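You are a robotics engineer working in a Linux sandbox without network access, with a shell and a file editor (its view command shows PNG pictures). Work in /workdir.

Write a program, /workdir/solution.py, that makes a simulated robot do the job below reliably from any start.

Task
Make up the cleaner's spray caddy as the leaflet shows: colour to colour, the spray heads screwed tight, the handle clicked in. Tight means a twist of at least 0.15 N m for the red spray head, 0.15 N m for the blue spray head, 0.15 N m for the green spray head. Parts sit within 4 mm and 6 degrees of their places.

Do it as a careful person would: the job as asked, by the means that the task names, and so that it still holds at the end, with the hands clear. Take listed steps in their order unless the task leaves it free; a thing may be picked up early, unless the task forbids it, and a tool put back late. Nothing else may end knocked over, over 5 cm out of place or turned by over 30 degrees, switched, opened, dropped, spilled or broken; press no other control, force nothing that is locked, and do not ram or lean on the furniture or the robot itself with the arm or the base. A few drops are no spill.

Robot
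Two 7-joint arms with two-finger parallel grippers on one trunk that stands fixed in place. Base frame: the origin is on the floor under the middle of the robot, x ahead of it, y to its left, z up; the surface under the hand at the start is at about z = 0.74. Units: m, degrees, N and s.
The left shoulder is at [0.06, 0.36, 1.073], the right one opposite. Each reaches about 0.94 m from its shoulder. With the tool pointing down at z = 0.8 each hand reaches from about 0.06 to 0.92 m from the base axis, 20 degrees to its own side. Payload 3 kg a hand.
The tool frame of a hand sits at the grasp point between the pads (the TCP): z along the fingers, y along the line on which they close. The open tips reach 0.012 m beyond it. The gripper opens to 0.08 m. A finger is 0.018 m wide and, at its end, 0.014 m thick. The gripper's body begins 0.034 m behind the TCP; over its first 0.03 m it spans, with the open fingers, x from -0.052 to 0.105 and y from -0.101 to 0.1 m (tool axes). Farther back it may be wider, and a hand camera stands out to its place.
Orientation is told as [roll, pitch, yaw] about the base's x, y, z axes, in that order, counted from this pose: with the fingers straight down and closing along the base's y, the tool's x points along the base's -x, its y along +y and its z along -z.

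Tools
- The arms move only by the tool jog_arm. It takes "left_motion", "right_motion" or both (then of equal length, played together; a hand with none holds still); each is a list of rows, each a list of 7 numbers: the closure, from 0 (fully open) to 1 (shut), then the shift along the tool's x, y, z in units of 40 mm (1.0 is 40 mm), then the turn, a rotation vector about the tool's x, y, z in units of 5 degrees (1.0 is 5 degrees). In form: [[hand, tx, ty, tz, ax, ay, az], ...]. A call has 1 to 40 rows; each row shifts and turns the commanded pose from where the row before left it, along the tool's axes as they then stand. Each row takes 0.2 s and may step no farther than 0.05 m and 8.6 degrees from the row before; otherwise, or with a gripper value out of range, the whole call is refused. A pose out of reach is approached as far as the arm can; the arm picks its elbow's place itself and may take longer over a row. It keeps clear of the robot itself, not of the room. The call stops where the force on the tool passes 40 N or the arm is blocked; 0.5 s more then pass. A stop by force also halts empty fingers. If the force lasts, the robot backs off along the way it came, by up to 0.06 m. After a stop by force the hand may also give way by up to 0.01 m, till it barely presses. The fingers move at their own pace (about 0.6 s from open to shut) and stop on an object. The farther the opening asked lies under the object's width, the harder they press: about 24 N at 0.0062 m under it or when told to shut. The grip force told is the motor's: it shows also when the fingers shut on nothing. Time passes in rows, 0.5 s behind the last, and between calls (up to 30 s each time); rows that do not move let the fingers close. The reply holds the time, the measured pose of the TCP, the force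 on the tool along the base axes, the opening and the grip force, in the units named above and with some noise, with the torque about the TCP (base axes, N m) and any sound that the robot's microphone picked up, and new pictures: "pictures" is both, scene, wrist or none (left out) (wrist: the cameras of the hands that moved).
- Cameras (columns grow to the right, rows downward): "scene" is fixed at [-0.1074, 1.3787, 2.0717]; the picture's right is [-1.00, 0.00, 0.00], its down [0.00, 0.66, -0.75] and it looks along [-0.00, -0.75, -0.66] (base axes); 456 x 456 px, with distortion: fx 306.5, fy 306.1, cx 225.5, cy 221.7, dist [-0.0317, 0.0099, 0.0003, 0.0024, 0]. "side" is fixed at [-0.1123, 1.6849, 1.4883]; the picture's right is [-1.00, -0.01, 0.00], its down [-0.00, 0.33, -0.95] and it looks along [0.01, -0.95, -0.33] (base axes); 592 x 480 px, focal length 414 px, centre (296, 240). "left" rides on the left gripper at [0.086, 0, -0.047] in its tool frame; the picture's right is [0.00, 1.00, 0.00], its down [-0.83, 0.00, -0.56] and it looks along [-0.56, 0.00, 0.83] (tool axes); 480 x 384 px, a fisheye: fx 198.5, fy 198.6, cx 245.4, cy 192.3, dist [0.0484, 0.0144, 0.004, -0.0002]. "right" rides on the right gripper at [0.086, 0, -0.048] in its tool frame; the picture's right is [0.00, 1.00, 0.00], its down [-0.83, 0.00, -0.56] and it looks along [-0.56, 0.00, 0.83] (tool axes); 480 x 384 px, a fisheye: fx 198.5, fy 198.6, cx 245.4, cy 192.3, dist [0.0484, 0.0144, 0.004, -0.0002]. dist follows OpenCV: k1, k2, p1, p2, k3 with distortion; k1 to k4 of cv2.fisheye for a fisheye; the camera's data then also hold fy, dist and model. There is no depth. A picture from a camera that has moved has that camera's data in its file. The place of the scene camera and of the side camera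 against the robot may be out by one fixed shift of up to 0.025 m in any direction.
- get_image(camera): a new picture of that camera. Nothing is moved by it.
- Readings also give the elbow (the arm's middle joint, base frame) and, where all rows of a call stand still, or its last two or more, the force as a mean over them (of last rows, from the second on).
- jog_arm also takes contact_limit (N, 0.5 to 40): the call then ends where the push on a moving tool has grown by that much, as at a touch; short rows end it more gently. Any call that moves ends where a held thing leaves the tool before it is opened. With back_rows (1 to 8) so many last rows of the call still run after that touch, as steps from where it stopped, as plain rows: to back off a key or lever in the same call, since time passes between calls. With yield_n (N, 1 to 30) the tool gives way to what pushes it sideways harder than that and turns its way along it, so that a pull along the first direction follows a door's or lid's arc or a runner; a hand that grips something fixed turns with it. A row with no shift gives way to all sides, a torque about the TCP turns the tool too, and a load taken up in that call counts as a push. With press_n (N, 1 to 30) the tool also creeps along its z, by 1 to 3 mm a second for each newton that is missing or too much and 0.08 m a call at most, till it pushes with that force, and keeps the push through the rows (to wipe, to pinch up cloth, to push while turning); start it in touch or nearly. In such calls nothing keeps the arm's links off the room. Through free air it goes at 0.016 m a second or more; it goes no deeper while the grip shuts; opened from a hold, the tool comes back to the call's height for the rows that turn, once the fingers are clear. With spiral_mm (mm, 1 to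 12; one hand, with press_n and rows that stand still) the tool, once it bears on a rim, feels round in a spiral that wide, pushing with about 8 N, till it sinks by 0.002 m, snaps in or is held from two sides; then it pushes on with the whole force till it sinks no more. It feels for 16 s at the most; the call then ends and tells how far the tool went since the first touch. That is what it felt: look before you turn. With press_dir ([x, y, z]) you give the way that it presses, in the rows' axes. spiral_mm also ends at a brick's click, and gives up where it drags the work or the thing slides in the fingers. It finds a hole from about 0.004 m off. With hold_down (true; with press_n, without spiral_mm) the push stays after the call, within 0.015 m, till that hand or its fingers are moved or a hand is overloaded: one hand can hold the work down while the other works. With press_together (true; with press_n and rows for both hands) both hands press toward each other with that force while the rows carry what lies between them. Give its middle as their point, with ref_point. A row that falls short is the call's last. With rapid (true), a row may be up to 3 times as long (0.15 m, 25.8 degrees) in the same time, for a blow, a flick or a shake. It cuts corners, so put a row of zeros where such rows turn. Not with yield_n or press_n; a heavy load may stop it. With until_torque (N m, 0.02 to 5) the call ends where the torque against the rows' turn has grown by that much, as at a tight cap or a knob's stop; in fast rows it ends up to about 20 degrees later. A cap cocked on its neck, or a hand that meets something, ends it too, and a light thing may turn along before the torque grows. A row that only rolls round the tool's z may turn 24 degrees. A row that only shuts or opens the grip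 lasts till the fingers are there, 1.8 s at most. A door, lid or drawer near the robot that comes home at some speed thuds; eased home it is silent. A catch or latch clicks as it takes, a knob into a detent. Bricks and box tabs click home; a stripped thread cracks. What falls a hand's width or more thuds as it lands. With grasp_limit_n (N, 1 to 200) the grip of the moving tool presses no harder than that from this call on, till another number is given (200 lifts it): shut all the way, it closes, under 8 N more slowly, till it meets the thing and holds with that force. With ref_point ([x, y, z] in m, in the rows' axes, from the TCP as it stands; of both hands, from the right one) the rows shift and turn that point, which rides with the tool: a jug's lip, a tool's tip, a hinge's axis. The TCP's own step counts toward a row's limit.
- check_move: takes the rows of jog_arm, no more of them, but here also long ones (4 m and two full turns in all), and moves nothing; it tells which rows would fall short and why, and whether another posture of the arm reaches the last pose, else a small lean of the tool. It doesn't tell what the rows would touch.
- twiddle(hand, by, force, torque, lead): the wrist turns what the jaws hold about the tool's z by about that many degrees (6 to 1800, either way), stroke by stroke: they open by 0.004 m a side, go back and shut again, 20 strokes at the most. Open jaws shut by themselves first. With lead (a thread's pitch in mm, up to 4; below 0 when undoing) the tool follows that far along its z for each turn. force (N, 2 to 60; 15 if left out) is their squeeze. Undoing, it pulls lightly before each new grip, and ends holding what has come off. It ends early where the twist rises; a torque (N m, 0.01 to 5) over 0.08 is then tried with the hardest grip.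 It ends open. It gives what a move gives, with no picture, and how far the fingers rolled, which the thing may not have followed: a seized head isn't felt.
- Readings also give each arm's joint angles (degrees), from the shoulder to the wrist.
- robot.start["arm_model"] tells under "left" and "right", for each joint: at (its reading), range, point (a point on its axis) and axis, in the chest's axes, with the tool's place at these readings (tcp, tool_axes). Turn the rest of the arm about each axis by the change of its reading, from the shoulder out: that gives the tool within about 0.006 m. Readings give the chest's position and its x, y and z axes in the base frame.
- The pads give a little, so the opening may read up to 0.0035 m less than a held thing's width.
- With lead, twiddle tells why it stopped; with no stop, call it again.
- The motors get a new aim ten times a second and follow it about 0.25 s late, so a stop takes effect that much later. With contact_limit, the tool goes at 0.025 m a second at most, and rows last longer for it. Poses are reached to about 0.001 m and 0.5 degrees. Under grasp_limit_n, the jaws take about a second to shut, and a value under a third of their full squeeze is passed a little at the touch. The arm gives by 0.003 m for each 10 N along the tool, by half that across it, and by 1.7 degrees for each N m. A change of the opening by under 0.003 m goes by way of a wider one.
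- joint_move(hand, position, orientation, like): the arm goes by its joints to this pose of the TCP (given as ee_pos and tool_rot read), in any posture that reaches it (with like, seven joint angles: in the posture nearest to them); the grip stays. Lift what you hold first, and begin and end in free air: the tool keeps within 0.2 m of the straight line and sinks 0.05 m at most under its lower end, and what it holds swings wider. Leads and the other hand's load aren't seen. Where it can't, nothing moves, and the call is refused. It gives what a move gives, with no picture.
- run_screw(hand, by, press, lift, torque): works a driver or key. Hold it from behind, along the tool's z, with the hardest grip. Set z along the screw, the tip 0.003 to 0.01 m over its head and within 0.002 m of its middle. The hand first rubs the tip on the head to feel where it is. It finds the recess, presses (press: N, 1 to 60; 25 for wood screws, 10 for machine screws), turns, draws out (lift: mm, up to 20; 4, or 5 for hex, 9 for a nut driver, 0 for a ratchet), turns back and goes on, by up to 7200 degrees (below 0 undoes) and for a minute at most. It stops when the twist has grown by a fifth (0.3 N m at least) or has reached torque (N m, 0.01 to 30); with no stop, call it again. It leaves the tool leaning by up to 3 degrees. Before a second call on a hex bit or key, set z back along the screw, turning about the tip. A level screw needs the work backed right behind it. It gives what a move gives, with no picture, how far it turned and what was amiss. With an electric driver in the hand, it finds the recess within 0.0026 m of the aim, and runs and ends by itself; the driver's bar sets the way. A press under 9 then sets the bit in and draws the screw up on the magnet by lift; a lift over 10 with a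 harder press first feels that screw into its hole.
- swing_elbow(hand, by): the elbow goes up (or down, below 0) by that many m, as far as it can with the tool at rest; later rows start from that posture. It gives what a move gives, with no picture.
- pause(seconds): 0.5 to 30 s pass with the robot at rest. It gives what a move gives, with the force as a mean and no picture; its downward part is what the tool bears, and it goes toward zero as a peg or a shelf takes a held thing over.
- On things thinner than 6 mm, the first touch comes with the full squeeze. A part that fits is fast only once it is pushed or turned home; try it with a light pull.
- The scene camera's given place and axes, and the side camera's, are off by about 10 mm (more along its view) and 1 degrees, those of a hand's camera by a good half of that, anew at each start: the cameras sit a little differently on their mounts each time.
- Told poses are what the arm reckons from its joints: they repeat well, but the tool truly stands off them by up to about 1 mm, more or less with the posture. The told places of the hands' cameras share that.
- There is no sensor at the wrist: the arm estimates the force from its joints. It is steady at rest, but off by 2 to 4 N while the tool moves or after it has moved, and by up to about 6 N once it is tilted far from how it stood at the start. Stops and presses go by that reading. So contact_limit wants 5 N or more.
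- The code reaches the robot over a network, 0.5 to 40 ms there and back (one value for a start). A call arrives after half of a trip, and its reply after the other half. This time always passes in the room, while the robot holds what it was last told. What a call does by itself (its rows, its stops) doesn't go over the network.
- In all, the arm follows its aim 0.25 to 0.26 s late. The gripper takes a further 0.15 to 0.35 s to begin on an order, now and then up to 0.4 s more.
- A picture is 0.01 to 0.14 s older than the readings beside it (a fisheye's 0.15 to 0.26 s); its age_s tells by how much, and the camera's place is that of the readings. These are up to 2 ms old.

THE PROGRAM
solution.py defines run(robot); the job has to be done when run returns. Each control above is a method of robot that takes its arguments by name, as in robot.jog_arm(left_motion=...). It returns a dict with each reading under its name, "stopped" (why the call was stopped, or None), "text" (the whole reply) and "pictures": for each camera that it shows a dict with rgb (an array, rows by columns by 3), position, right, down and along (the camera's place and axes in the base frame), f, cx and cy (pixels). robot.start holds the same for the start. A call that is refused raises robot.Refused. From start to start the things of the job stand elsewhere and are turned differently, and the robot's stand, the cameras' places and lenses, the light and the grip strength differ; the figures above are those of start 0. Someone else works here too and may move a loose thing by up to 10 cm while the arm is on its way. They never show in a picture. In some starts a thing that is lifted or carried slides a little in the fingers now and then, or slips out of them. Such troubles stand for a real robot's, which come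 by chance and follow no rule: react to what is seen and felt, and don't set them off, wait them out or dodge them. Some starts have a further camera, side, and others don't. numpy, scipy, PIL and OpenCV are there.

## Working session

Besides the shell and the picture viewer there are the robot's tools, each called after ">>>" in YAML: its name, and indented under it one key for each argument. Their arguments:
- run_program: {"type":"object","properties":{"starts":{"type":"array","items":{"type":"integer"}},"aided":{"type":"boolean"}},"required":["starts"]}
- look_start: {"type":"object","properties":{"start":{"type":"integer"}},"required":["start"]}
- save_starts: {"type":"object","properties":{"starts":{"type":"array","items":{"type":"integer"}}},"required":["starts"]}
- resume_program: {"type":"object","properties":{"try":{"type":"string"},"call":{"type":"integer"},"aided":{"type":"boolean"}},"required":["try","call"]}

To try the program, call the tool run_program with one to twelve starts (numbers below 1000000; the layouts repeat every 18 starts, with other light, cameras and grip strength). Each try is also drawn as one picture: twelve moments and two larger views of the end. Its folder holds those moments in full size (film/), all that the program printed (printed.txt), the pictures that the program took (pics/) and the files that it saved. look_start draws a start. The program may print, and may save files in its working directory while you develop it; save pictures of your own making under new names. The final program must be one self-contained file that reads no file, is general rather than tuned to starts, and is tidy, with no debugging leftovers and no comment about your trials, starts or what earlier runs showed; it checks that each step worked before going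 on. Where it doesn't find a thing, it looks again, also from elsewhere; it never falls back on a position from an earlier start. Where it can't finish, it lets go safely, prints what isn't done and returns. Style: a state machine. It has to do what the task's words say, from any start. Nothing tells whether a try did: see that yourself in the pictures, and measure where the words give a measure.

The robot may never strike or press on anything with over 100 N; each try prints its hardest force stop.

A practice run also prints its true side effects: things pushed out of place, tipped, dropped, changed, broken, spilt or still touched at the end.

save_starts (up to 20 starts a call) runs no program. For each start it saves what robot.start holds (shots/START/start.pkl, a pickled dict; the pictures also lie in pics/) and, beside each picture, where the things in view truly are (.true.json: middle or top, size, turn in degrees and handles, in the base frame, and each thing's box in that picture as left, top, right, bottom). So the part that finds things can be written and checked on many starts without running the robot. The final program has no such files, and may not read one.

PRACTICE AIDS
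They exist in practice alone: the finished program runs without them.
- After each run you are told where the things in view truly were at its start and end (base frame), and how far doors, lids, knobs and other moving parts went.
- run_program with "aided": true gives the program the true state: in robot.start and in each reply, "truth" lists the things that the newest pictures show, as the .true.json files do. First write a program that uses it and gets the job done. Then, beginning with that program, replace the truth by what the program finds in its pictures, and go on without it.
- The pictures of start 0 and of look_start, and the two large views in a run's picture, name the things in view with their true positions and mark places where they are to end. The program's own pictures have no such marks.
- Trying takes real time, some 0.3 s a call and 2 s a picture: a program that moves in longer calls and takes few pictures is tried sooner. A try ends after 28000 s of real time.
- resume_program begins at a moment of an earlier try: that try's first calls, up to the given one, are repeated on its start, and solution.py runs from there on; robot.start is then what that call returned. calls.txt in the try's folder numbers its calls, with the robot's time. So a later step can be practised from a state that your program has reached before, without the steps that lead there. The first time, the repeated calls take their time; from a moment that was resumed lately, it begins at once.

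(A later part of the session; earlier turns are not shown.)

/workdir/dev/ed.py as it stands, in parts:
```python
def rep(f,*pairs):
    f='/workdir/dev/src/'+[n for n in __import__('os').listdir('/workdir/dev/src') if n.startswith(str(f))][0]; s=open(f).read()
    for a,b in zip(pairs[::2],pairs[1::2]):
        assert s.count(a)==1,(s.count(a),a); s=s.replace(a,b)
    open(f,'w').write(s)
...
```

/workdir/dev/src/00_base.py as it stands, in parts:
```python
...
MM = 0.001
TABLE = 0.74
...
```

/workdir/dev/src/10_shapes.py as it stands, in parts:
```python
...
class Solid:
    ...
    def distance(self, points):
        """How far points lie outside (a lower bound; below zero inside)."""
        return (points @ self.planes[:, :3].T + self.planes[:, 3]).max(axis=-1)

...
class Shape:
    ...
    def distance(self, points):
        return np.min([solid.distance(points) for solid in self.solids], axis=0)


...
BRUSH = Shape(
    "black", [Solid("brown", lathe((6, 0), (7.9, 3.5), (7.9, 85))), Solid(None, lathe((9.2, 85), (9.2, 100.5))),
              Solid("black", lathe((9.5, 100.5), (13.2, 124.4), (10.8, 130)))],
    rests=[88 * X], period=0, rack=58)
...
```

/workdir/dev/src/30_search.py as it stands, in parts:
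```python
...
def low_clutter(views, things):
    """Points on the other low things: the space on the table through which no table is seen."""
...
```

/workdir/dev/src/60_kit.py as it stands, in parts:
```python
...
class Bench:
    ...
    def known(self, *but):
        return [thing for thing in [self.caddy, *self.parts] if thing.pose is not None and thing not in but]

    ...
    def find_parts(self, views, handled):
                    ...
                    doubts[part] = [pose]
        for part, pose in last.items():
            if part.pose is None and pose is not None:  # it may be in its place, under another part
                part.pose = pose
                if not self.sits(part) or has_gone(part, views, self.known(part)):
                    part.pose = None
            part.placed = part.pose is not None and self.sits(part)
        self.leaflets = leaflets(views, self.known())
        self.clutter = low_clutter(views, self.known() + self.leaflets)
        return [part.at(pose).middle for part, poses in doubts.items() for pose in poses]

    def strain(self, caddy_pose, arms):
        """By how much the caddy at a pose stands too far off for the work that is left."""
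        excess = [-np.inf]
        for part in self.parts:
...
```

```bash
cd /workdir/dev; cat > /tmp/e.py <<'E'
from ed import *
rep(60,'''        self.clutter = low_clutter(views, self.known() + self.leaflets)
''','''        self.clutter = low_clutter(views, self.known() + self.leaflets)
        for part in self.known(self.caddy):
            if part.snags and part.lean > 20:  # a rack is mapped too high where a part lies across it
                near = part.distance(self.clutter) < 0.03
                self.clutter[near, 2] = self.clutter[near, 2].clip(max=TABLE + BRUSH.rack + 2 * MM)
''')
E
PYTHONPATH=. python3 /tmp/e.py; cat src/10_shapes.py src/20_vision.py
```

```text
# ------------------------------------------------------------------------------------ shapes

def box(xs, ys, zs):
    return np.array(list(itertools.product(xs, ys, zs)), float)


def ring(radius, z, x=0, y=0):
    angles = np.radians(np.arange(0, 360, 15))
    return np.c_[x + radius * np.cos(angles), y + radius * np.sin(angles), np.full(24, z)]


def lathe(*rings):
    return np.vstack([ring(radius, z) for radius, z in rings])


def prism(half_width, *profile, bevel=0.0):
    inset = profile - bevel * np.sign(profile - np.mean(profile, axis=0))
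    return np.array([(x, side * y, z) for y, points in ((half_width - bevel, profile), (half_width, inset))
                     for x, z in points for side in (-1, 1)], float)


def oblong(x, y, z, half_x, half_y):
    return np.array([(x + i * half_x, y + j * half_y, z)
                     for i, j in ((1, 1), (-1, 1), (-1, -1), (1, -1))], float)


def rounded_square(half, radius, z):
    return np.vstack([ring(radius, z, x, y)[::2]
                      for x, y, _ in oblong(0, 0, z, half - radius, half - radius)])


def peg(x, half_x, half_y, height):
    """An upright bar with a tapered foot."""
    return np.vstack([oblong(x, 0, 0, half_x - 2, half_y - 2), oblong(x, 0, 3.5, half_x, half_y),
                      oblong(x, 0, height, half_x, half_y)])


def beads(a, b, spacing):
    count = max(1, round(np.linalg.norm(b - a) / spacing))
    return a + np.outer((np.arange(count) + 0.5) / count, b - a)


class Solid:
    """A convex piece of one paint (None: a paint that is not looked for)."""

    def __init__(self, paint, corners, spacing=2.5):
        hull = ConvexHull(corners * MM)
        self.paint = paint
        self.corners = hull.points[hull.vertices]
        self.bounds = hull.min_bound, hull.max_bound
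        self.planes = np.unique(hull.equations.round(6), axis=0)
        edges = []
        for i, neighbours in enumerate(hull.neighbors):
            for j in neighbours[neighbours > i]:
                faces = hull.equations[[i, j], :3]
                if faces[0] @ faces[1] < 0.9999:
                    a, b = hull.points[np.intersect1d(hull.simplices[i], hull.simplices[j])]
                    edges += [(point, unit(b - a), *faces) for point in beads(a, b, spacing * MM)]
        self.edges = np.array(edges)  # point, direction and the normals of the two faces
        triangles = hull.points[hull.simplices]
        sides = triangles[:, 1:] - triangles[:, :1]
        areas = np.linalg.norm(np.cross(sides[:, 0], sides[:, 1]), axis=1)
        random = np.random.default_rng(0)
        chosen = random.choice(len(areas), int(hull.area / (1.6 * spacing * MM) ** 2) + 1,
                               p=areas / areas.sum())
        self.skin = np.einsum("ni,nij->nj", random.dirichlet([1, 1, 1], len(chosen)),
                              triangles[chosen])
        self.normals = hull.equations[chosen, :3]

    def distance(self, points):
        """How far points lie outside (a lower bound; below zero inside)."""
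        return (points @ self.planes[:, :3].T + self.planes[:, 3]).max(axis=-1)

    def hit(self, origin, rays):
        """How far along each ray the solid begins; infinite where the ray misses it."""
        slope = rays @ self.planes[:, :3].T + 1e-12
        reach = -(self.planes[:, :3] @ origin + self.planes[:, 3]) / slope
        enter = np.where(slope < 0, reach, 0).max(axis=1)
        leave = np.where(slope > 0, reach, np.inf).min(axis=1)
        return np.where(enter < leave, enter, np.inf)

    def outline(self, eye):
        """Points of the outline as seen from `eye`, the way out of the solid at each, and the
        normal of the flat face that ends there (zero on a round one)."""
        sight = eye - self.edges[:, 0]
        facing = np.einsum("nij,nj->ni", self.edges[:, 2:], sight) > 0
        on = facing[:, 0] != facing[:, 1]
        edges = self.edges[on]
        outward = unit(np.cross(edges[:, 1], sight[on]))
        sign = np.sign((outward * (edges[:, 2] + edges[:, 3])).sum(axis=1, keepdims=True))
        sharp = (edges[:, 2] * edges[:, 3]).sum(axis=1, keepdims=True) < 0.8
        return edges[:, 0], outward * sign, sharp * np.where(facing[on, :1], edges[:, 2], edges[:, 3])


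class Patch:
    """A face, a label or the mouth of a hole. Corners run anticlockwise.

    A `bevel` on the side towards the eye does not look like part of the face.
    """

    def __init__(self, paint, corners, spacing=3.0, bevel=0.0):
        self.paint, self.bevel = paint, bevel * MM
        self.corners = corners * MM
        self.normal = unit(np.cross(corners[1] - corners[0], corners[2] - corners[1]))
        self.edges = np.array([(point, unit(b - a))
                               for a, b in zip(self.corners, np.roll(self.corners, -1, axis=0))
                               for point in beads(a, b, spacing * MM)])

    def covers(self, points):
        outward = np.cross(self.edges[:, 1], self.normal)
        inside = (points @ outward.T < (self.edges[:, 0] * outward).sum(axis=1)).all(axis=1)
        return inside & (np.abs((points - self.corners[0]) @ self.normal) < MM)

    def hit(self, origin, rays):
        slope = rays @ self.normal
        reach = (self.corners[0] - origin) @ self.normal / np.minimum(slope, -1e-12)
        return np.where((slope < 0) & self.covers(origin + reach[:, None] * rays), reach, np.inf)

    def outline(self, eye):
        sight = unit(eye - self.edges[:, 0])
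        on = sight @ self.normal > 0.25
        outward = np.cross(self.edges[:, 1], self.normal)
        inset = self.bevel * ramp((outward * sight).sum(axis=1, keepdims=True), -0.1, 0.2) * outward
        return (self.edges[:, 0] - inset)[on], unit(np.cross(self.edges[on, 1], sight[on])), 0 * sight[on]


class Shape:
    """Solids and patches in a frame whose origin is the middle of the foot, z up.

    `rests` are the turns from upright in which the thing can lie, `period` the turn about z
    after which it looks the same (0: any), `key` the paint by which it is first spotted, and
    `rack` the height of the rack in which it is kept. A `glossy` thing mirrors the table in its
    sides, so only its patches are traced in a picture.
    """

    def __init__(self, key, solids, patches=(), rests=(), period=360, rack=0, glossy=False):
        self.key, self.solids, self.pieces = key, solids, [*solids, *patches]
        self.glossy, self.traced = glossy, patches if glossy else self.pieces
        self.period, self.rack = period, rack * MM
        self.corners = np.vstack([solid.corners for solid in solids])
        self.middle = (self.corners.min(axis=0) + self.corners.max(axis=0)) / 2
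        self.radius = np.linalg.norm(self.corners - self.middle, axis=1).max()
        self.height = self.corners[:, 2].max()
        self.stands = np.ptp(self.corners[self.corners[:, 2] < MM, :2], axis=0).min() > 7 * MM
        skin = np.vstack([solid.skin for solid in solids])
        normals = np.vstack([solid.normals for solid in solids])
        paints = np.array([solid.paint for solid in solids for _ in solid.skin], object)
        for patch in patches:
            paints[patch.covers(skin)] = patch.paint
        outside = self.distance(skin + 0.5 * MM * normals) > 0
        self.skin, self.normals, self.paints = skin[outside], normals[outside], paints[outside]
        cloud = np.vstack([self.corners, *[solid.edges[:, 0] for solid in solids], self.skin])
        self.cloud = cloud[np.unique(np.round(cloud / (4 * MM)), axis=0, return_index=True)[1]]
        self.rests = [self.resting(turn(rotation)) for rotation in (0 * Z, *rests)]

    def resting(self, turned):
        """The turned shape with its middle over the origin and its lowest point at z = 0."""
        x, y, _ = carry(turned, self.middle)
        return shift([-x, -y, -carry(turned, self.corners)[:, 2].min()]) @ turned

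    def distance(self, points):
        return np.min([solid.distance(points) for solid in self.solids], axis=0)


def bottle_shape(colour):
    body = np.vstack([rounded_square(*level)
                      for level in ((23, 5, 0), (25.7, 6, 4), (25.7, 6, 107.5), (20.5, 6, 114))])
    label = np.array([(26, -18.6, 48), (26, 18.6, 48), (26, 18.6, 104.4), (26, -18.6, 104.4)])
    labels = [Patch(colour, carry(turn(angle * Z), label)) for angle in (0, 90, 180, 270)]
    return Shape(colour, [Solid("pale", body), Solid(None, lathe((13.5, 114), (13.5, 133)))],
                 labels + [Patch("dark", ring(9.6, 133))], rests=[90 * X], period=90)


def refill_shape(colour):
    return Shape(colour, [Solid("pale", lathe((3, 0), (3, 60))),
                          Solid(colour, lathe((5.2, 60), (7.3, 62.5), (8.5, 67), (8.5, 100.2))),
                          Solid(colour, lathe((12.8, 100.2), (12.8, 102.4))),
                          Solid(colour, lathe((5.6, 102.4), (5.6, 116)))],
                 rests=[84.5 * X], period=0, rack=58)


def head_shape(colour):
    body = prism(12, (-22.6, 40.4), (-17.5, 34.8), (18, 34.8), (42.8, 43), (42.8, 57), (41.3, 58.2),
                 (-12.5, 58.2), (-18.5, 55), bevel=1)
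    trigger = prism(5.5, (26, 38), (33, 40), (41, 10), (38, 9), (30, 24))
    return Shape(colour, [Solid(colour, lathe((15.8, 0), (16.6, 4), (16.6, 16.2))),
                          Solid(colour, lathe((13.6, 16.2), (13.6, 36))),
                          Solid(colour, body),
                          Solid("pale", prism(7.8, (41, 43.3), (51, 43.3), (51, 57), (41, 57), bevel=1)),
                          Solid("pale", trigger)],
                 rests=[97 * X, -97 * X, 180 * X])


POCKETS = {"red": (-110, -41), "blue": (0, -41), "green": (110, -41)}
HANDLE_SITE, SQUEEGEE_SITE, BRUSH_SITE = (0, 23), (100, 57), (-110, 57)
CADDY = Shape(
    "grey", [Solid("grey", box((-155, 155), (-75, 75), (0, 42)), spacing=5)],
    [Patch("grey", oblong(0, 0, 42, 155, 75), spacing=5, bevel=0.7)]
    + [Patch("dark", oblong(x, y, 42, 27.4, 27.4), spacing=5) for x, y in POCKETS.values()]
    + [Patch("dark", oblong(x, HANDLE_SITE[1], 42, 7.9, 7.9)) for x in (-55, 55)]
    + [Patch("dark", oblong(*SQUEEGEE_SITE, 42, 12.5, 7.2)), Patch("dark", ring(10, 42, *BRUSH_SITE))]
    + [Patch(colour, carry(turn(90 * X), oblong(x, 23.5, 75, 22.3, 9.5)), spacing=6)
       for colour, (x, _) in POCKETS.items()], glossy=True)
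HANDLE = Shape(
    "black", [Solid("black", peg(x, 6.9, 6.9, 125)) for x in (-55, 55)]
    + [Solid("black", np.vstack([box((-59 - x, 59 + x), (-4.9 - y, 4.9 + y), (128 - z, 140 + z))
                                 for x, y, z in ((4, 1, 1), (1, 4, 1), (1, 1, 4))]))],
    rests=[89 * X, 180 * X], period=180, rack=34)
SQUEEGEE = Shape(
    "yellow", [Solid("yellow", peg(0, 11, 5.6, 89)),
               Solid("yellow", box((-49.8, 49.8), (-4.3, 4.3), (89, 102.5))),
               Solid("dark", box((-49.8, 49.8), (-1.4, 1.4), (102.5, 112)))],
    rests=[90 * X], period=180, rack=34)
BRUSH = Shape(
    "black", [Solid("brown", lathe((6, 0), (7.9, 3.5), (7.9, 85))), Solid(None, lathe((9.2, 85), (9.2, 100.5))),
              Solid("black", lathe((9.5, 100.5), (13.2, 124.4), (10.8, 130)))],
    rests=[88 * X], period=0, rack=58)
LEAFLET_LEAN = turn(-60 * Y)
LEAFLET = Shape("pale", [Solid("pale", prism(212, (-2, 0), (152, 266), (160, 266), (195, 0)), spacing=4)])
LEAFLET_TO_WALL = 0.21
PADS = np.array([(0, 45, 2), (0, -45, 2)]) * MM  # the middles of the open finger pads


@lru_cache(maxsize=None)
def hand_solids(opening):
    """The hand in its tool frame, for an opening in whole mm. The four finger pieces come first."""
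    half = opening / 2
    finger = [box((-9, 9), (half, half + 14), (-7, 12)),
              np.vstack([box((-9, 9), (half + 5, half + 14), (-7,)),
                         box((-10.5, 10.5), (half + 9, half + 26), (-26, -36))])]
    body = np.vstack([box((-17, 17), (-101, 101), (-34,)), box((-25, 25), (-103, 103), (-55, -112)),
                      box((-32, 32), (-45, 45), (-80, -112))])
    camera = prism(14, (76, -62), (97, -46), (110, -70), (90, -85), (30, -100), (30, -90))
    pieces = [piece * (1, side, 1) for piece in finger for side in (1, -1)]
    pieces += [body, camera, box((-53, -25), (-17, 17), (-46, -84)),
               lathe((50, -108), (50, -270))[::3]]
    return [Solid(None, piece, spacing=8) for piece in pieces]


# ------------------------------------------------------------------------------------ vision

FAINT = ("pale", None)  # paints that hardly stand out from the table
DARK = ("black", "dark")
GAMMA = 2.2
FIELD_OF_VIEW = 1.1  # radians from the camera's axis


def ramp(value, low, high):
    return np.clip((value - low) / (high - low), 0, 1)


def likeness(paint, colours):
    """How much colours look like a paint, from 0 to 1. The table's colour is (1, 1, 1)."""
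    red, green, blue = np.moveaxis(np.log(np.maximum(colours, 0) + 0.06), -1, 0)
    light = colours.max(axis=-1)
    if paint == "red":
        return ramp(red - green + 0.6 * (blue - green) * (blue < green), 0.2, 0.45)
    if paint == "green":
        return ramp(np.minimum(green - red, 2 * (green - blue)), 0.1, 0.32)
    if paint == "blue":
        return ramp(np.minimum(blue - red, 2 * (blue - green)), 0.33, 0.6)
    if paint == "yellow":
        return ramp(green - blue - np.abs(red - green), 0.35, 0.65) * ramp(light, 0.35, 0.55)
    if paint == "brown":
        return ramp(red - blue, 0.2, 0.85) * ramp(np.abs(red - green - 0.42), 0.32, 0.12)
    plain = ramp(np.abs(red - green), 0.3, 0.15)
    if paint == "grey":
        return plain * ramp(light, 0.95, 0.8) * ramp(np.abs(blue - red - 0.22), 0.19, 0.11)
    plain *= ramp(np.abs(blue - red), 0.5, 0.3)
    if paint in ("black", "dark"):
        return plain * ramp(light, 0.55, 0.38)
    return plain * ramp(light, 0.35, 0.55)


class Thing:
    """A shape at a pose, which is None while the thing has not been found."""

    def __init__(self, name, shape, pose=None):
        self.name, self.shape, self.pose = name, shape, pose

    def at(self, pose):
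        return Thing(self.name, self.shape, pose)

    @property
    def middle(self):
        return carry(self.pose, self.shape.middle)

    @property
    def lean(self):
        return angle_between(self.pose[:3, 2], Z)

    @property
    def shows_from(self):
        """The height below which a rack may hide the thing."""
        return TABLE + self.shape.rack if self.shape.rack and self.lean < 20 else 0.0

    def distance(self, points):
        return self.shape.distance(carry(inverse(self.pose), points))

    def depths(self, pieces, eye, points):
        """Like `depths`, for some of this thing's pieces."""
        found = np.full(len(points), np.inf)
        middle = self.middle - eye
        near = middle @ middle - (unit(points - eye) @ middle) ** 2 < self.shape.radius ** 2
        if pieces and near.any():
            found[near] = depths(pieces, self.pose, eye, points[near])
        return found


def depths(pieces, pose, eye, points):
    """Where the lines of sight to points meet the pieces at this pose: 0 at the eye, 1 at the point."""
    rays = (points - eye) @ pose[:3, :3]
    origin = carry(inverse(pose), eye)
    return np.min([piece.hit(origin, rays) for piece in pieces], axis=0)


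class View:
    """A picture of a hand's fisheye camera, with the hand as it stood.

    Its colours count from that of the table, as it shows between the known `things`.
    """

    def __init__(self, picture, arm, things):
        self.arm, self.reckoned = arm, arm.reckoned
        self.focal = np.array([picture["f"], picture["fy"]])
        self.centre = np.array([picture["cx"], picture["cy"]]) - 0.5
        self.lens = np.r_[picture["dist"][::-1], 1]
        rgb = np.asarray(picture["rgb"], np.float32)
        self.size = np.array(rgb.shape[1::-1])
        self.hand = hand_solids(round(arm.opening / MM))
        self.mask_hand()
        seen = rgb[self.unexplained(things)][::7]
        low, high = np.percentile(seen.min(axis=1), (60, 90))
        white = np.median(seen[(seen.min(axis=1) >= low) & (seen.min(axis=1) <= high)], axis=0)
        self.colours = rgb / np.maximum(white, 1)

    def mask_hand(self):
        """Mark the pixels that the gripper's body leaves free, and those that the fingers do too."""
        self.field = np.zeros(self.size[::-1], np.uint8)
        radius = self.focal[0] * FIELD_OF_VIEW * np.polyval(self.lens, FIELD_OF_VIEW ** 2)
        cv2.circle(self.field, self.centre.astype(int), int(radius), 1, -1)
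        cv2.rectangle(self.field, (0, 0), self.size - 1, 0, 5)
        self.field[self.silhouette(self.hand[4:5], self.tool, 3)] = 0
        self.open_field = (self.field > 0) & ~self.silhouette(self.hand[:4], self.tool, 3)

    @property
    def tool(self):
        return self.arm.bias @ self.reckoned

    @property
    def camera(self):
        return self.tool @ self.arm.mount

    @property
    def eye(self):
        return self.camera[:3, 3]

    def project(self, points):
        local = carry(inverse(self.camera), points)
        radius = np.sqrt(local[..., 0] ** 2 + local[..., 1] ** 2) + 1e-12
        angle = np.minimum(np.arctan2(radius, local[..., 2]), 1.6)
        scale = angle * np.polyval(self.lens, angle ** 2) / radius
        return self.centre + self.focal * local[..., :2] * scale[..., None]

    def silhouette(self, solids, pose, margin):
        mask = np.zeros(self.size[::-1], np.uint8)
        for solid in solids:
            points = carry(pose, solid.outline(carry(inverse(pose), self.eye))[0])
            if len(points) > 2:
                pixels = self.project(points)
                around = pixels - self.project(points.mean(axis=0))
                cv2.fillPoly(mask, [pixels[np.argsort(heading(around.T))].round().astype(np.int32)], 1)
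        return cv2.dilate(mask, None, iterations=margin) > 0

    def unexplained(self, things):
        """The pixels that show neither the hand nor one of the things."""
        pixels = self.open_field.copy()
        for thing in things:
            pixels &= ~self.silhouette(thing.shape.solids, thing.pose, 2)
        return pixels if pixels.sum() > 1000 else self.open_field

    def read(self, image, pixels):
        """An image's values at the nearest pixels."""
        columns, rows = ((pixels[..., i] + 0.5).clip(0, self.size[i] - 1).astype(int) for i in (0, 1))
        return image[..., rows, columns]

    def sample(self, pixels):
        """Colours between the pixels."""
        if not pixels.size:
            return np.zeros((*pixels.shape[:-1], 3))
        grid = pixels.reshape(len(pixels), -1, 2).astype(np.float32)
        colours = cv2.remap(self.colours, grid, None, cv2.INTER_CUBIC, borderMode=cv2.BORDER_REPLICATE)
        return colours.reshape(*pixels.shape[:-1], 3)

    def sees(self, points, others=(), depth=0.99):
        seen = self.read(self.field, self.project(points)) > 0
        seen[seen] = depths(self.hand[:4], self.tool, self.eye, points[seen]) > depth
        for other in others:
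            seen[seen] = other.depths(other.shape.solids, self.eye, points[seen]) > depth
        return seen

    def stands_out(self, paint, points, others):
        """Which points have nothing behind them that looks like the paint."""
        alike = DARK if paint in DARK else (paint,)
        free = np.isinf(depths(self.hand[:2], self.tool, self.eye, points)) | (paint not in DARK)
        for other in others:
            pieces = [piece for piece in other.shape.pieces if piece.paint in alike]
            free &= np.isinf(other.depths(pieces, self.eye, points))
        return free

    def outlines(self, thing, others):
        """For each piece of a thing: its paint, its outline where in sight, and the way out.

        A top face that is seen at a glancing angle mirrors the light and shows no paint.
        """
        shape, axes = thing.shape, thing.pose[:3, :3]
        eye = carry(inverse(thing.pose), self.eye)
        for piece in shape.traced:
            points, outward, faces = piece.outline(eye)
            free = np.ones(len(points), bool)
            for solid in shape.solids:
                if solid is piece:
                    continue
                if solid.paint == piece.paint and solid in shape.traced:
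                    free &= np.isinf(solid.hit(eye, points + MM * outward - eye))
                free &= solid.hit(eye, points - eye) > 0.99
            glare = ((faces @ axes[2] > 0.6) & ((faces * unit(eye - points)).sum(axis=1) < 0.52))[free]
            points, outward = carry(thing.pose, points[free]), outward[free] @ axes.T
            seen = self.sees(points, others) & (points[:, 2] > thing.shows_from)
            if piece in shape.solids and piece.paint not in FAINT and seen.any():
                seen &= self.stands_out(piece.paint, points + 1.5 * MM * outward, others)
            elif piece.paint == "dark":  # a hole is dark only while it is empty
                seen &= self.sees(points - 3 * MM * outward, others, 1.1)
            for paint, some in ((piece.paint, seen & ~glare), (None, seen & glare)):
                if some.any():
                    yield paint, points[some], outward[some]

    def edges(self, paint, points, outward, reach):
        """Look for a paint's edge within `reach` pixels of outline points.

        Returns how far out it lies (pixels), how plain it is (0 to 1), by how many pixels the
        outline goes out for each m that its point moves, and how much the point counts: a short
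        side of the outline tells nearly as much as a long one.
        """
        pixels = self.project(points)
        slopes = (self.project(points[:, None] + 1e-5 * np.eye(3)) - pixels[:, None]) / 1e-5
        along = np.einsum("ni,nij->nj", np.cross(points - self.eye, outward), slopes)
        normal = unit(along[:, ::-1] * (1, -1))
        steps = np.arange(-reach - 2, reach + 3)
        line = pixels[:, None] + steps[:, None] * normal[:, None]
        outer, inner = (self.sample(line + side * normal[:, None]).clip(0) for side in (0.8, -0.8))
        strength = np.linalg.norm(outer ** GAMMA - inner ** GAMMA, axis=-1)
        before, here, after = strength[:, 1:-3], strength[:, 2:-2], strength[:, 3:-1]
        change = (outer - inner)[:, 2:-2]
        contrast = np.linalg.norm(change, axis=-1)
        if paint == "dark":
            fitting = ramp(change.mean(axis=-1), 0.01, 0.08)
        elif paint == "black":
            fitting = ramp(change.mean(axis=-1), 0.01, 0.12) * likeness(paint, 0.7 * inner[:, 1:-3])
        elif paint == "grey":
            fitting = ramp(likeness(paint, inner[:, 1:-3]), 0, 0.5) * ramp(contrast, 0.03, 0.2)
        elif paint in FAINT:
            fitting = 0.5 * ramp(contrast, 0.04, 0.2)
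        else:
            inside = likeness(paint, self.sample(line))
            fitting = ramp(inside[:, :-4] - inside[:, 4:], 0.05, 0.6) * ramp(contrast, 0.02, 0.2)
        merit = (here >= before) * (here > after) * fitting
        rank = merit * np.sqrt(contrast) * np.exp(-0.5 * (steps[2:-2] / reach) ** 2)
        best = np.arange(len(points)), rank.argmax(axis=1)
        bend = np.minimum((before - 2 * here + after)[best], -1e-6)
        offset = best[1] - reach + np.clip(0.5 * (before - after)[best] / bend, -0.5, 0.5)
        length = 1 / ramp(cdist(pixels, pixels), 1.5, 0).sum(axis=1)
        worth = 8 * length / (4 + ramp(normal @ normal.T, 0.7, 0.95) @ length)
        return offset, merit[best], np.einsum("nij,nj->ni", slopes, normal), worth

    def measure(self, thing, others, reach):
        """All outline points of a thing with what `edges` finds for them; None if out of sight."""
        found = [(points, np.full(len(points), paint not in FAINT), *self.edges(paint, points, outward, reach))
                 for paint, points, outward in self.outlines(thing, others)]
        return [np.concatenate(column) for column in zip(*found)] or None


def twist(amounts):
    return shift(amounts[:3] * MM) @ turn(amounts[3:])


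def twist_slopes(frame, points, slopes):
    """Slopes against a point's motion, as slopes against a twist (mm, degrees) of a frame."""
    moments = np.cross(points - frame[:3, 3], slopes)
    return np.c_[slopes @ frame[:3, :3] * MM, np.radians(moments @ frame[:3, :3])]


ARM_ERROR = np.array([0.4, 0.4, 0.4, 0.1, 0.1, 0.1])
MOUNT_ERROR, BIAS_ERROR = [0.1, 0.1, 0.1, 0.6, 0.6, 0.6], [1, 1, 1]


def fit(thing, views, freedom, others=(), reaches=(6, 4, 3, 2, 2), frame=None, arms=(), faint=0.0):
    """Move a thing till its outline lies on the edges in the views. Returns the share that does.

    `freedom` tells how far it may shift (mm) along and turn about the axes of `frame` (unless
    given: the base's axes at its middle). Mount and bias of `arms` are fitted along with it.
    `faint` is how much the faint parts of the outline count in the share.
    """
    frame = shift(thing.middle) if frame is None else frame
    start = inverse(frame) @ thing.pose
    settings = [(arm.mount, arm.bias) for arm in arms]
    stiffness = np.diag(np.r_[freedom, (MOUNT_ERROR + BIAS_ERROR) * len(arms)].clip(1e-3) ** -2.0)
    amounts = np.zeros(len(stiffness))
    share = 0.0
    for reach in reaches:
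        systems, marks = [], []
        for view in views:
            measured = view.measure(thing, others, reach)
            if measured:
                points, bold, offset, merit, slopes, worth = measured
                hand = twist_slopes(view.tool, points, slopes)
                matrix = np.hstack([twist_slopes(frame, points, slopes)]
                                   + [-np.c_[hand, slopes * MM] * (arm is view.arm) for arm in arms])
                slack = hand * ARM_ERROR * (len(views) > 1)
                leeway = np.maximum(1.2, 0.8 * MM * np.linalg.norm(slopes, axis=1))
                systems.append((matrix, slack, offset, merit * worth * (1.2 / leeway) ** 2, np.zeros(6)))
                marks.append((bold.clip(faint) * worth, merit > 0.15, leeway))
        if not systems:
            return 0.0
        step = np.zeros(len(amounts))
        for scale in (0.6 * reach, 0.35 * reach, 0.25 * reach):
            normal, pull = stiffness.copy(), -stiffness @ amounts
            for matrix, slack, offset, merit, error in systems:
                rest = offset - matrix @ step
                weight = merit / (1 + ((rest - slack @ error) / scale) ** 2) ** 2
                give = np.linalg.solve(np.eye(6) + slack.T * weight @ slack, slack.T * weight)
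                error[:] = give @ rest
                weighted = matrix.T * weight - matrix.T * weight @ slack @ give
                normal += weighted @ matrix
                pull += weighted @ offset
            step = np.linalg.solve(normal, pull)
        amounts += step
        thing.pose = frame @ twist(amounts[:6]) @ start
        for arm, (mount, bias), change in zip(arms, settings, amounts[6:].reshape(-1, 9)):
            arm.adjust(twist(change[:6]) @ mount, shift(change[6:] * MM) @ bias)
        worth, plain, leeway = map(np.concatenate, zip(*marks))
        miss = np.concatenate([offset - matrix @ step - slack @ error
                               for matrix, slack, offset, _, error in systems])
        share = worth @ (plain * ramp(np.abs(miss) / leeway, 1.5, 0.6)) / (worth.sum() + 3)
    return share
```

```bash
cd /workdir/dev; sed -n '1,/^def low_clutter/p' src/30_search.py; awk 'length>110{n++} length>120{print FILENAME": "FNR": "length} END{print n}' src/*.py
```

```text
# ------------------------------------------------------------------------------------ search

SEARCH_AREA = ((0.22, 1.05), (-0.6, 0.6))
ON_TABLE = np.array([10, 10, 0, 0, 0, 10])
GOOD_MATCH, SURE_MATCH = 0.6, 0.9


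def lattice(*axes):
    return np.stack(np.meshgrid(*axes, indexing="ij"), axis=-1)


class Evidence:
    """What the views say for and against a paint at points, leaving out what is known."""

    def __init__(self, paint, views, others=()):
        self.maps = {}
        for view in views:
            alike = likeness(paint, view.colours)
            yes, no = alike * view.open_field, (1 - alike) * view.open_field
            for other in others:
                shape = other.shape
                whole = view.silhouette(shape.solids, other.pose, 2)
                no[whole] *= 0.4
                same = [piece for piece in shape.pieces
                        if piece.paint == paint or {piece.paint, paint} == set(DARK)]
                explained = whole if shape.key == paint else view.silhouette(same, other.pose, 2)
                if shape.glossy and paint in DARK:  # its sides look black
                    explained |= whole & ~view.silhouette(shape.traced[:1], other.pose, 0)
                yes[explained] = alike[explained] = 0
            if paint in DARK:  # the robot and the floor are dark too, but far bigger
                blobs, _ = ndimage.label(cv2.dilate(alike, None) > 0.3)
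                cores = cv2.erode((blobs > 0).astype(np.uint8), None, iterations=14)
                big = np.isin(blobs, blobs[cores > 0]) & (cv2.dilate(cores, None, iterations=40) > 0)
                yes[big] = no[big] = 0
            self.maps[view] = np.array([yes, no], np.float32)

    def spots(self, shape, count, highest=None):
        """The places where most of the paint is: up to a height, or where the standing shape has it."""
        pitch = 8 * MM
        painted = shape.skin[shape.paints == shape.key, 2]
        low, high = (pitch, highest) if highest else np.percentile(painted, (40, 99))
        points = lattice(*(np.arange(*span, pitch) for span in SEARCH_AREA),
                         TABLE + np.arange(high, low - MM, -pitch))
        yes, no = sum(view.read(maps, view.project(points)) for view, maps in self.maps.items())
        density = ndimage.gaussian_filter((yes / (yes + no + 1)) ** 3, max(1, shape.radius / 0.06))
        peaks = (density == ndimage.maximum_filter(density, (7, 7, 21))) & (density > 0.003)
        return points[peaks][np.argsort(-density[peaks])[:count]]

    def cover(self, views, points, normals):
        """For each row of points on a surface, how much of the paint is seen there."""
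        yes, no = sum(view.read(self.maps[view], view.project(points))
                      * (normals @ unit(view.eye - points[0, 0])).clip(0) for view in views).mean(axis=-1)
        return yes / (yes + no + 0.05)


def nearest_views(views, point, count, others=()):
    seeing = [view for view in views if view.sees(point[None], others)[0]]
    return sorted(seeing, key=lambda view: np.linalg.norm(view.eye - point))[:count]


def spread_out(points, count):
    """The indices of so many points, far from one another."""
    chosen, distance = [0], np.inf
    while len(chosen) < count:
        distance = np.minimum(distance, np.linalg.norm(points - points[chosen[-1]], axis=1))
        chosen.append(distance.argmax())
    return chosen


def distinct(turns, merit, period, count):
    """The indices of the best turns, no two of which leave a shape of this period looking alike."""
    merit, kept, span = merit.copy(), [], period or 1
    while len(kept) < count and merit.max() > -np.inf:
        kept.append(merit.argmax())
        x, y, z, w = (turns[kept[-1]].inv() * turns).as_quat().T
        spin = (2 * np.degrees(np.arctan2(z, w)) + span / 2) % span - span / 2
        merit[(np.hypot(x, y) < 0.2) & (np.abs(spin) < 30)] = -np.inf
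    return kept


def guesses(shape, rest, spot, evidence):
    """Rough poses of a shape near a spot, each with its cover, the likeliest first.

    The shape is in the given rest or, with None, turned anyhow. `evidence` is by paint.
    """
    views = nearest_views(evidence[shape.key].maps, spot, 8)
    if not views:
        return []
    random = np.random.default_rng(0)
    centre = shape.skin[shape.paints == shape.key].mean(axis=0)
    showing = np.ones(len(shape.skin), bool) if rest is None else shape.normals @ rest[2, :3] > -0.5
    samples = {}
    for paint in evidence:
        some = np.flatnonzero(showing & (shape.paints == paint))
        samples[paint] = some[spread_out(shape.skin[some], 50 if paint == shape.key else min(30, len(some) // 8))]
    if rest is None:
        turns, places, effort = Rotation.random(3000, random), np.tile(spot, (3000, 1)), 8
    else:
        turns = Rotation.from_matrix([(turn(yaw * Z) @ rest)[:3, :3] for yaw in range(0, 360, 45)] * 2)
        places, effort = np.repeat([spot * (1, 1, 0), spot], 8, axis=0), 1
    spread = np.array([0.25 * shape.radius] * 2 + ([0.015, 25, 25, 25] if rest is None else [0.008, 0, 0, 20]))
    for tries, count in ((400, 6), (300, 6), (200, 4), (150, 3), (100, 3), (100, 3), (100, 3)):
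        leads = np.arange(tries * effort) % len(places)
        noise = random.normal(size=(len(leads), 6)) * spread
        noise[:min(len(places), 6 * effort)] = 0
        turns = Rotation.from_rotvec(noise[:, 3:], degrees=True) * turns[leads]
        axes = turns.as_matrix().swapaxes(1, 2)
        places = (places[leads] + noise[:, :3]).clip((spot - 0.7 * shape.radius) * (1, 1, 0), spot + 0.7 * shape.radius)
        lowest = TABLE - (axes[..., 2] @ (shape.corners - centre).T).min(axis=1)
        places[:, 2] = places[:, 2].clip(lowest)
        cover = np.average([evidence[paint].cover(views, (shape.skin[some] - centre) @ axes + places[:, None],
                                                  shape.normals[some] @ axes) for paint, some in samples.items()],
                           axis=0, weights=[len(some) for some in samples.values()])
        cover -= 1.5 * (places[:, 2] - lowest).clip(0, 0.03)
        kept = distinct(turns, cover, shape.period, count * effort)
        turns, places, cover = turns[kept], places[kept], cover[kept]
        spread *= 0.65
    return [(share, shift(place) @ turn(rotation) @ shift(-centre))
            for share, place, rotation in zip(cover[:8], places, turns.as_rotvec(degrees=True))
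            if share > cover[0] - 0.1]


def paint_samples(thing, views, others, steepness=0.3):
    """How much a thing's key paint shows at each of the points where it should."""
    painted = thing.shape.paints == thing.shape.key
    points = carry(thing.pose, thing.shape.skin[painted])
    normals = thing.shape.normals[painted] @ thing.pose[:3, :3].T
    found = []
    for view in views:
        facing = (unit(view.eye - points) * normals).sum(axis=1) > steepness
        facing &= points[:, 2] > thing.shows_from
        seen = points[facing][view.sees(points[facing] + MM * normals[facing], [thing, *others])]
        found += likeness(thing.shape.key, view.sample(view.project(seen))).tolist()
    return found


def has_gone(thing, views, others):
    samples = paint_samples(thing, views, others)
    return len(samples) > 40 and np.mean(samples) < 0.25


def match(thing, views, others, outline_share):
    """How well the views bear out a thing at its pose, from 0 to a little over 1."""
    samples = paint_samples(thing, views, others)
    return outline_share / 0.8 * min(1, sum(samples) / (len(samples) + 3) / 0.5)


def refine(thing, views, others):
    """Fit a thing closely to views from several sides, and say how well it matches."""
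    shape = thing.shape
    share = fit(thing, views, [8, 8, 8, 8, 8, 8], others, (8, 6, 5, 4, 3, 2), faint=0.3)
    for rest in shape.rests:
        tilt = swing(thing.pose[:3, :3] @ rest[2, :3], Z)
        level = turn(tilt, thing.middle) @ thing.pose
        gap = carry(level, shape.corners)[:, 2].min() - TABLE
        if np.linalg.norm(tilt) < 4 and abs(gap) < 3 * MM and not thing.shows_from:
            thing.pose = shift(-gap * Z) @ level
            share = fit(thing, views, [3, 3, 0.3, 0, 0, 3], others, (3, 2), faint=0.3)
    return match(thing, views, others, share)


def fit_in_hand(thing, grip, view, others):
    """Fit a held thing. Returns how well it matches, and its pose.

    Most likely it sits as it did; it may have slid down between the pads, and least likely it
    has swung about them.
    """

    def attempt(drop, swung, freedom, reaches):
        trial = thing.at(raised(view.tool @ turn(swung * Y) @ grip, -drop * MM))
        share = fit(trial, [view], freedom, others, reaches, view.tool)
        samples = paint_samples(trial, [view], others, steepness=0.52)
        distance, angle = apart(trial.pose @ inverse(grip), view.tool)
        doubt = 0.08 * (drop > 0) + 2 * distance + 0.16 * ramp(angle, 1, 5)
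        return share * (sum(samples) + 20) / (len(samples) + 20) - doubt, trial.pose

    found = [attempt(drop, 0, [1, 0.3, 1 + (drop > 0), 0.6, 0.5, 0.8], (7, 5, 3, 2, 2))
             for drop in range(0, 17, 4)]
    if max(score for score, _ in found) < 0.55:
        found += [attempt(drop, swung, [3, 0.5, 4, 1, 5, 0.8], (12, 8, 5, 3, 2, 2))
                  for drop in (1, 10, 19) for swung in (0, -7, 7, -15, 15, -25, 25)]
    return max(found, key=lambda result: result[0])


def candidates(shape, views, others, hints):
    """Batches of poses worth a closer look: the hints, upright ones, lying ones and all others."""
    yield [hint for hint in hints if hint[2, 2] > 0.9]
    evidence = {paint: Evidence(paint, views, others if paint == shape.key else ())
                for paint in dict.fromkeys(shape.paints) if paint}

    def likeliest(rests, count, highest=None):
        rough = [guess for spot in evidence[shape.key].spots(shape, count, highest) for rest in rests
                 for guess in guesses(shape, rest, spot, evidence)]
        return [pose for cover, pose in sorted(rough, key=lambda guess: -guess[0])[:12] if cover > 0.2]

    yield from ([pose] for pose in likeliest(shape.rests[:1], 8))
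    yield likeliest(shape.rests[1:], 8, 0.11) + [hint for hint in hints if hint[2, 2] <= 0.9]
    yield likeliest([None], 3, 0.11)
    yield likeliest([None], 3, 0.22)


def search(thing, views, others, hints=()):
    """Look for a thing all over the views. Returns the best match and its pose."""

    def best_of(poses, best):
        for trial in map(thing.at, poses):
            near = nearest_views(views, trial.middle, 6, others)
            score = refine(trial, near, others) if len(near) > 1 else 0.0
            best = (score, trial.pose) if score > best[0] else best
        return best

    found = 0.0, None
    for batch in candidates(thing.shape, views, others, hints):
        found = best_of(batch, found)
        if found[0] > SURE_MATCH:
            break
    if found[1] is None:
        return found
    found = best_of([found[1] @ turn(180 * X, thing.shape.middle)], found)
    if found[0] < SURE_MATCH or found[1][2, 2] < 0.99:
        found = best_of([found[1] @ shift(0.01 * way) for way in (X, -X, Y, -Y, Z, -Z)], found)
    return found


def mount_by_pads(arm, views):
    """The camera's pose on the hand, moved so that the open finger pads lie where it shows them."""
    view = views[0]
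    light = np.percentile([view.colours.mean(axis=-1) for view in views], 70, axis=0)
    arm.adjust(arm.told_mount, np.eye(4))
    blobs, count = ndimage.label(light < 0.48)
    sizes = np.bincount(blobs.ravel())
    padlike = [blob for blob in range(1, count + 1) if 500 < sizes[blob] < 2500]
    middles = np.reshape(ndimage.center_of_mass(blobs > 0, blobs, padlike), (-1, 2))[:, ::-1]
    if len(middles) < 2:
        raise Trouble(f"the {arm.side} camera does not show its finger pads")
    for _ in range(4):
        pixels = view.project(carry(view.tool, PADS))
        seen = middles[cKDTree(middles).query(pixels)[1]]
        slopes = [(view.project(carry(view.tool, PADS - MM * axis)) - pixels).ravel() / MM for axis in (X, Y, Z)]
        arm.mount = shift(np.linalg.lstsq(np.transpose(slopes), (seen - pixels).ravel(), rcond=None)[0]) @ arm.mount
    return arm.mount


def calibrate(caddy, views):
    """Find the caddy together with how the cameras sit on the hands. Returns how well it matches."""
    arms = list(dict.fromkeys(view.arm for view in views))
    mounts = [mount_by_pads(arm, [view for view in views if view.arm is arm]) for arm in arms]
    for view in views:
        view.mask_hand()
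    evidence = Evidence(CADDY.key, views, ())
    rough = [guess for spot in evidence.spots(CADDY, 2)
             for guess in guesses(CADDY, CADDY.rests[0], spot, {CADDY.key: evidence})]
    if not rough:
        return 0.0
    _, pose = max(rough, key=lambda guess: guess[0])
    results = []
    for half_turn in (0, 180):
        caddy.pose = shift([*pose[:2, 3], TABLE]) @ turn((heading(pose[:3, 0]) + half_turn) * Z)
        for arm, mount in zip(arms, mounts):
            arm.adjust(mount, np.eye(4))
        share = fit(caddy, views, [20, 20, 0.3, 0, 0, 10], (), (14, 10, 6, 4, 3, 2, 2), arms=arms)
        results.append((share, caddy.pose, [(arm.mount, arm.bias) for arm in arms]))
    share, caddy.pose, settings = max(results, key=lambda result: result[0])
    for arm, setting in zip(arms, settings):
        arm.adjust(*setting)
    return match(caddy, views, (), share)


def table_masks(view):
    """The pixels that have another colour than the table, that have its colour, and that surely
    show it, as they lie in a wide, even stretch."""
    colours = cv2.GaussianBlur(view.colours, None, 1.0)
    light = colours.mean(axis=-1)
    plain = (np.ptp(colours, axis=-1) < 0.2 * (light + 0.1)) & (light > 0.45)
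    slope = cv2.morphologyEx(light, cv2.MORPH_GRADIENT, np.ones((3, 3)))
    even = plain & (slope < max(0.05, 3 * np.median(slope[view.open_field])))
    stretches, _ = ndimage.label(ndimage.binary_erosion(even, iterations=2))
    wide = (np.bincount(stretches.ravel()) > 500)[stretches] & (stretches > 0)
    return np.array([~plain, plain, plain & ndimage.binary_dilation(wide, iterations=5)])


def low_clutter(views, things):
19
```

```bash
cd /workdir/dev; awk 'length>110{print FILENAME":"FNR": "$0}' src/*.py | sed 's#src/##'
```

```text
10_shapes.py:215:     "black", [Solid("brown", lathe((6, 0), (7.9, 3.5), (7.9, 85))), Solid(None, lathe((9.2, 85), (9.2, 100.5))),
20_vision.py:239:         found = [(points, np.full(len(points), paint not in FAINT), *self.edges(paint, points, outward, reach))
30_search.py:95:         samples[paint] = some[spread_out(shape.skin[some], 50 if paint == shape.key else min(30, len(some) // 8))]
30_search.py:101:     spread = np.array([0.25 * shape.radius] * 2 + ([0.015, 25, 25, 25] if rest is None else [0.008, 0, 0, 20]))
30_search.py:108:         places = (places[leads] + noise[:, :3]).clip((spot - 0.7 * shape.radius) * (1, 1, 0), spot + 0.7 * shape.radius)
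30_search.py:112:                                                   shape.normals[some] @ axes) for paint, some in samples.items()],
30_search.py:239:         slopes = [(view.project(carry(view.tool, PADS - MM * axis)) - pixels).ravel() / MM for axis in (X, Y, Z)]
30_search.py:240:         arm.mount = shift(np.linalg.lstsq(np.transpose(slopes), (seen - pixels).ravel(), rcond=None)[0]) @ arm.mount
50_plan.py:42:         short = max(12 + (3.3 + 9 * np.sin(np.radians(pitch)) - height) / np.cos(np.radians(pitch)), height - 20)
50_plan.py:138:                 tops = [arm.in_span(raised(pose, max(0, height - pose[2, 3])), spare) for pose in (start, goal)]
50_plan.py:167:         if abs(tool[2, 1]) > (0.72 if part.shape.period else 0.3) or tool[2, 2] > 0 or (final and not grasp.fits):
50_plan.py:220:     gains = [drawback(thing.pose) - drawback(shift(pull) @ thing.pose) - 0.1 * np.linalg.norm(pull) for pull in pulls]
50_plan.py:227:     hands = [Plan(effort(*hand, thing.pose), *hand, thing.pose, None, False) for hand in itertools.product(arms, holds)]
60_kit.py:124:             place[:2, 3] = np.mean([carry(base.pose, base.shape.height * Z) for base in part.onto], axis=0)[:2]
60_kit.py:138:         return aside < 3.5 * MM and lean < 5 and -4 * MM < above < 3.5 * MM + part.travel * (not part.fastened)
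60_kit.py:158:             score, pose = search(self.caddy, views, [part for part in self.known(self.caddy) if not part.placed])
60_kit.py:226:                 excess.append(np.linalg.norm((site - arm.shoulder)[:2]) - (0.775 if part.shape.period else 0.82))
70_job.py:231:             arm.jog([turn(angle * Z, part.pose[:3, 3]) @ raised(arm.aim, 0.3 * MM * angle) for angle in range(16)])
70_job.py:273:         clear = max([part.depth + 2 * HOVER] + [(other.pose - self.plan.end)[2, 3] + other.shape.height + 0.012
```

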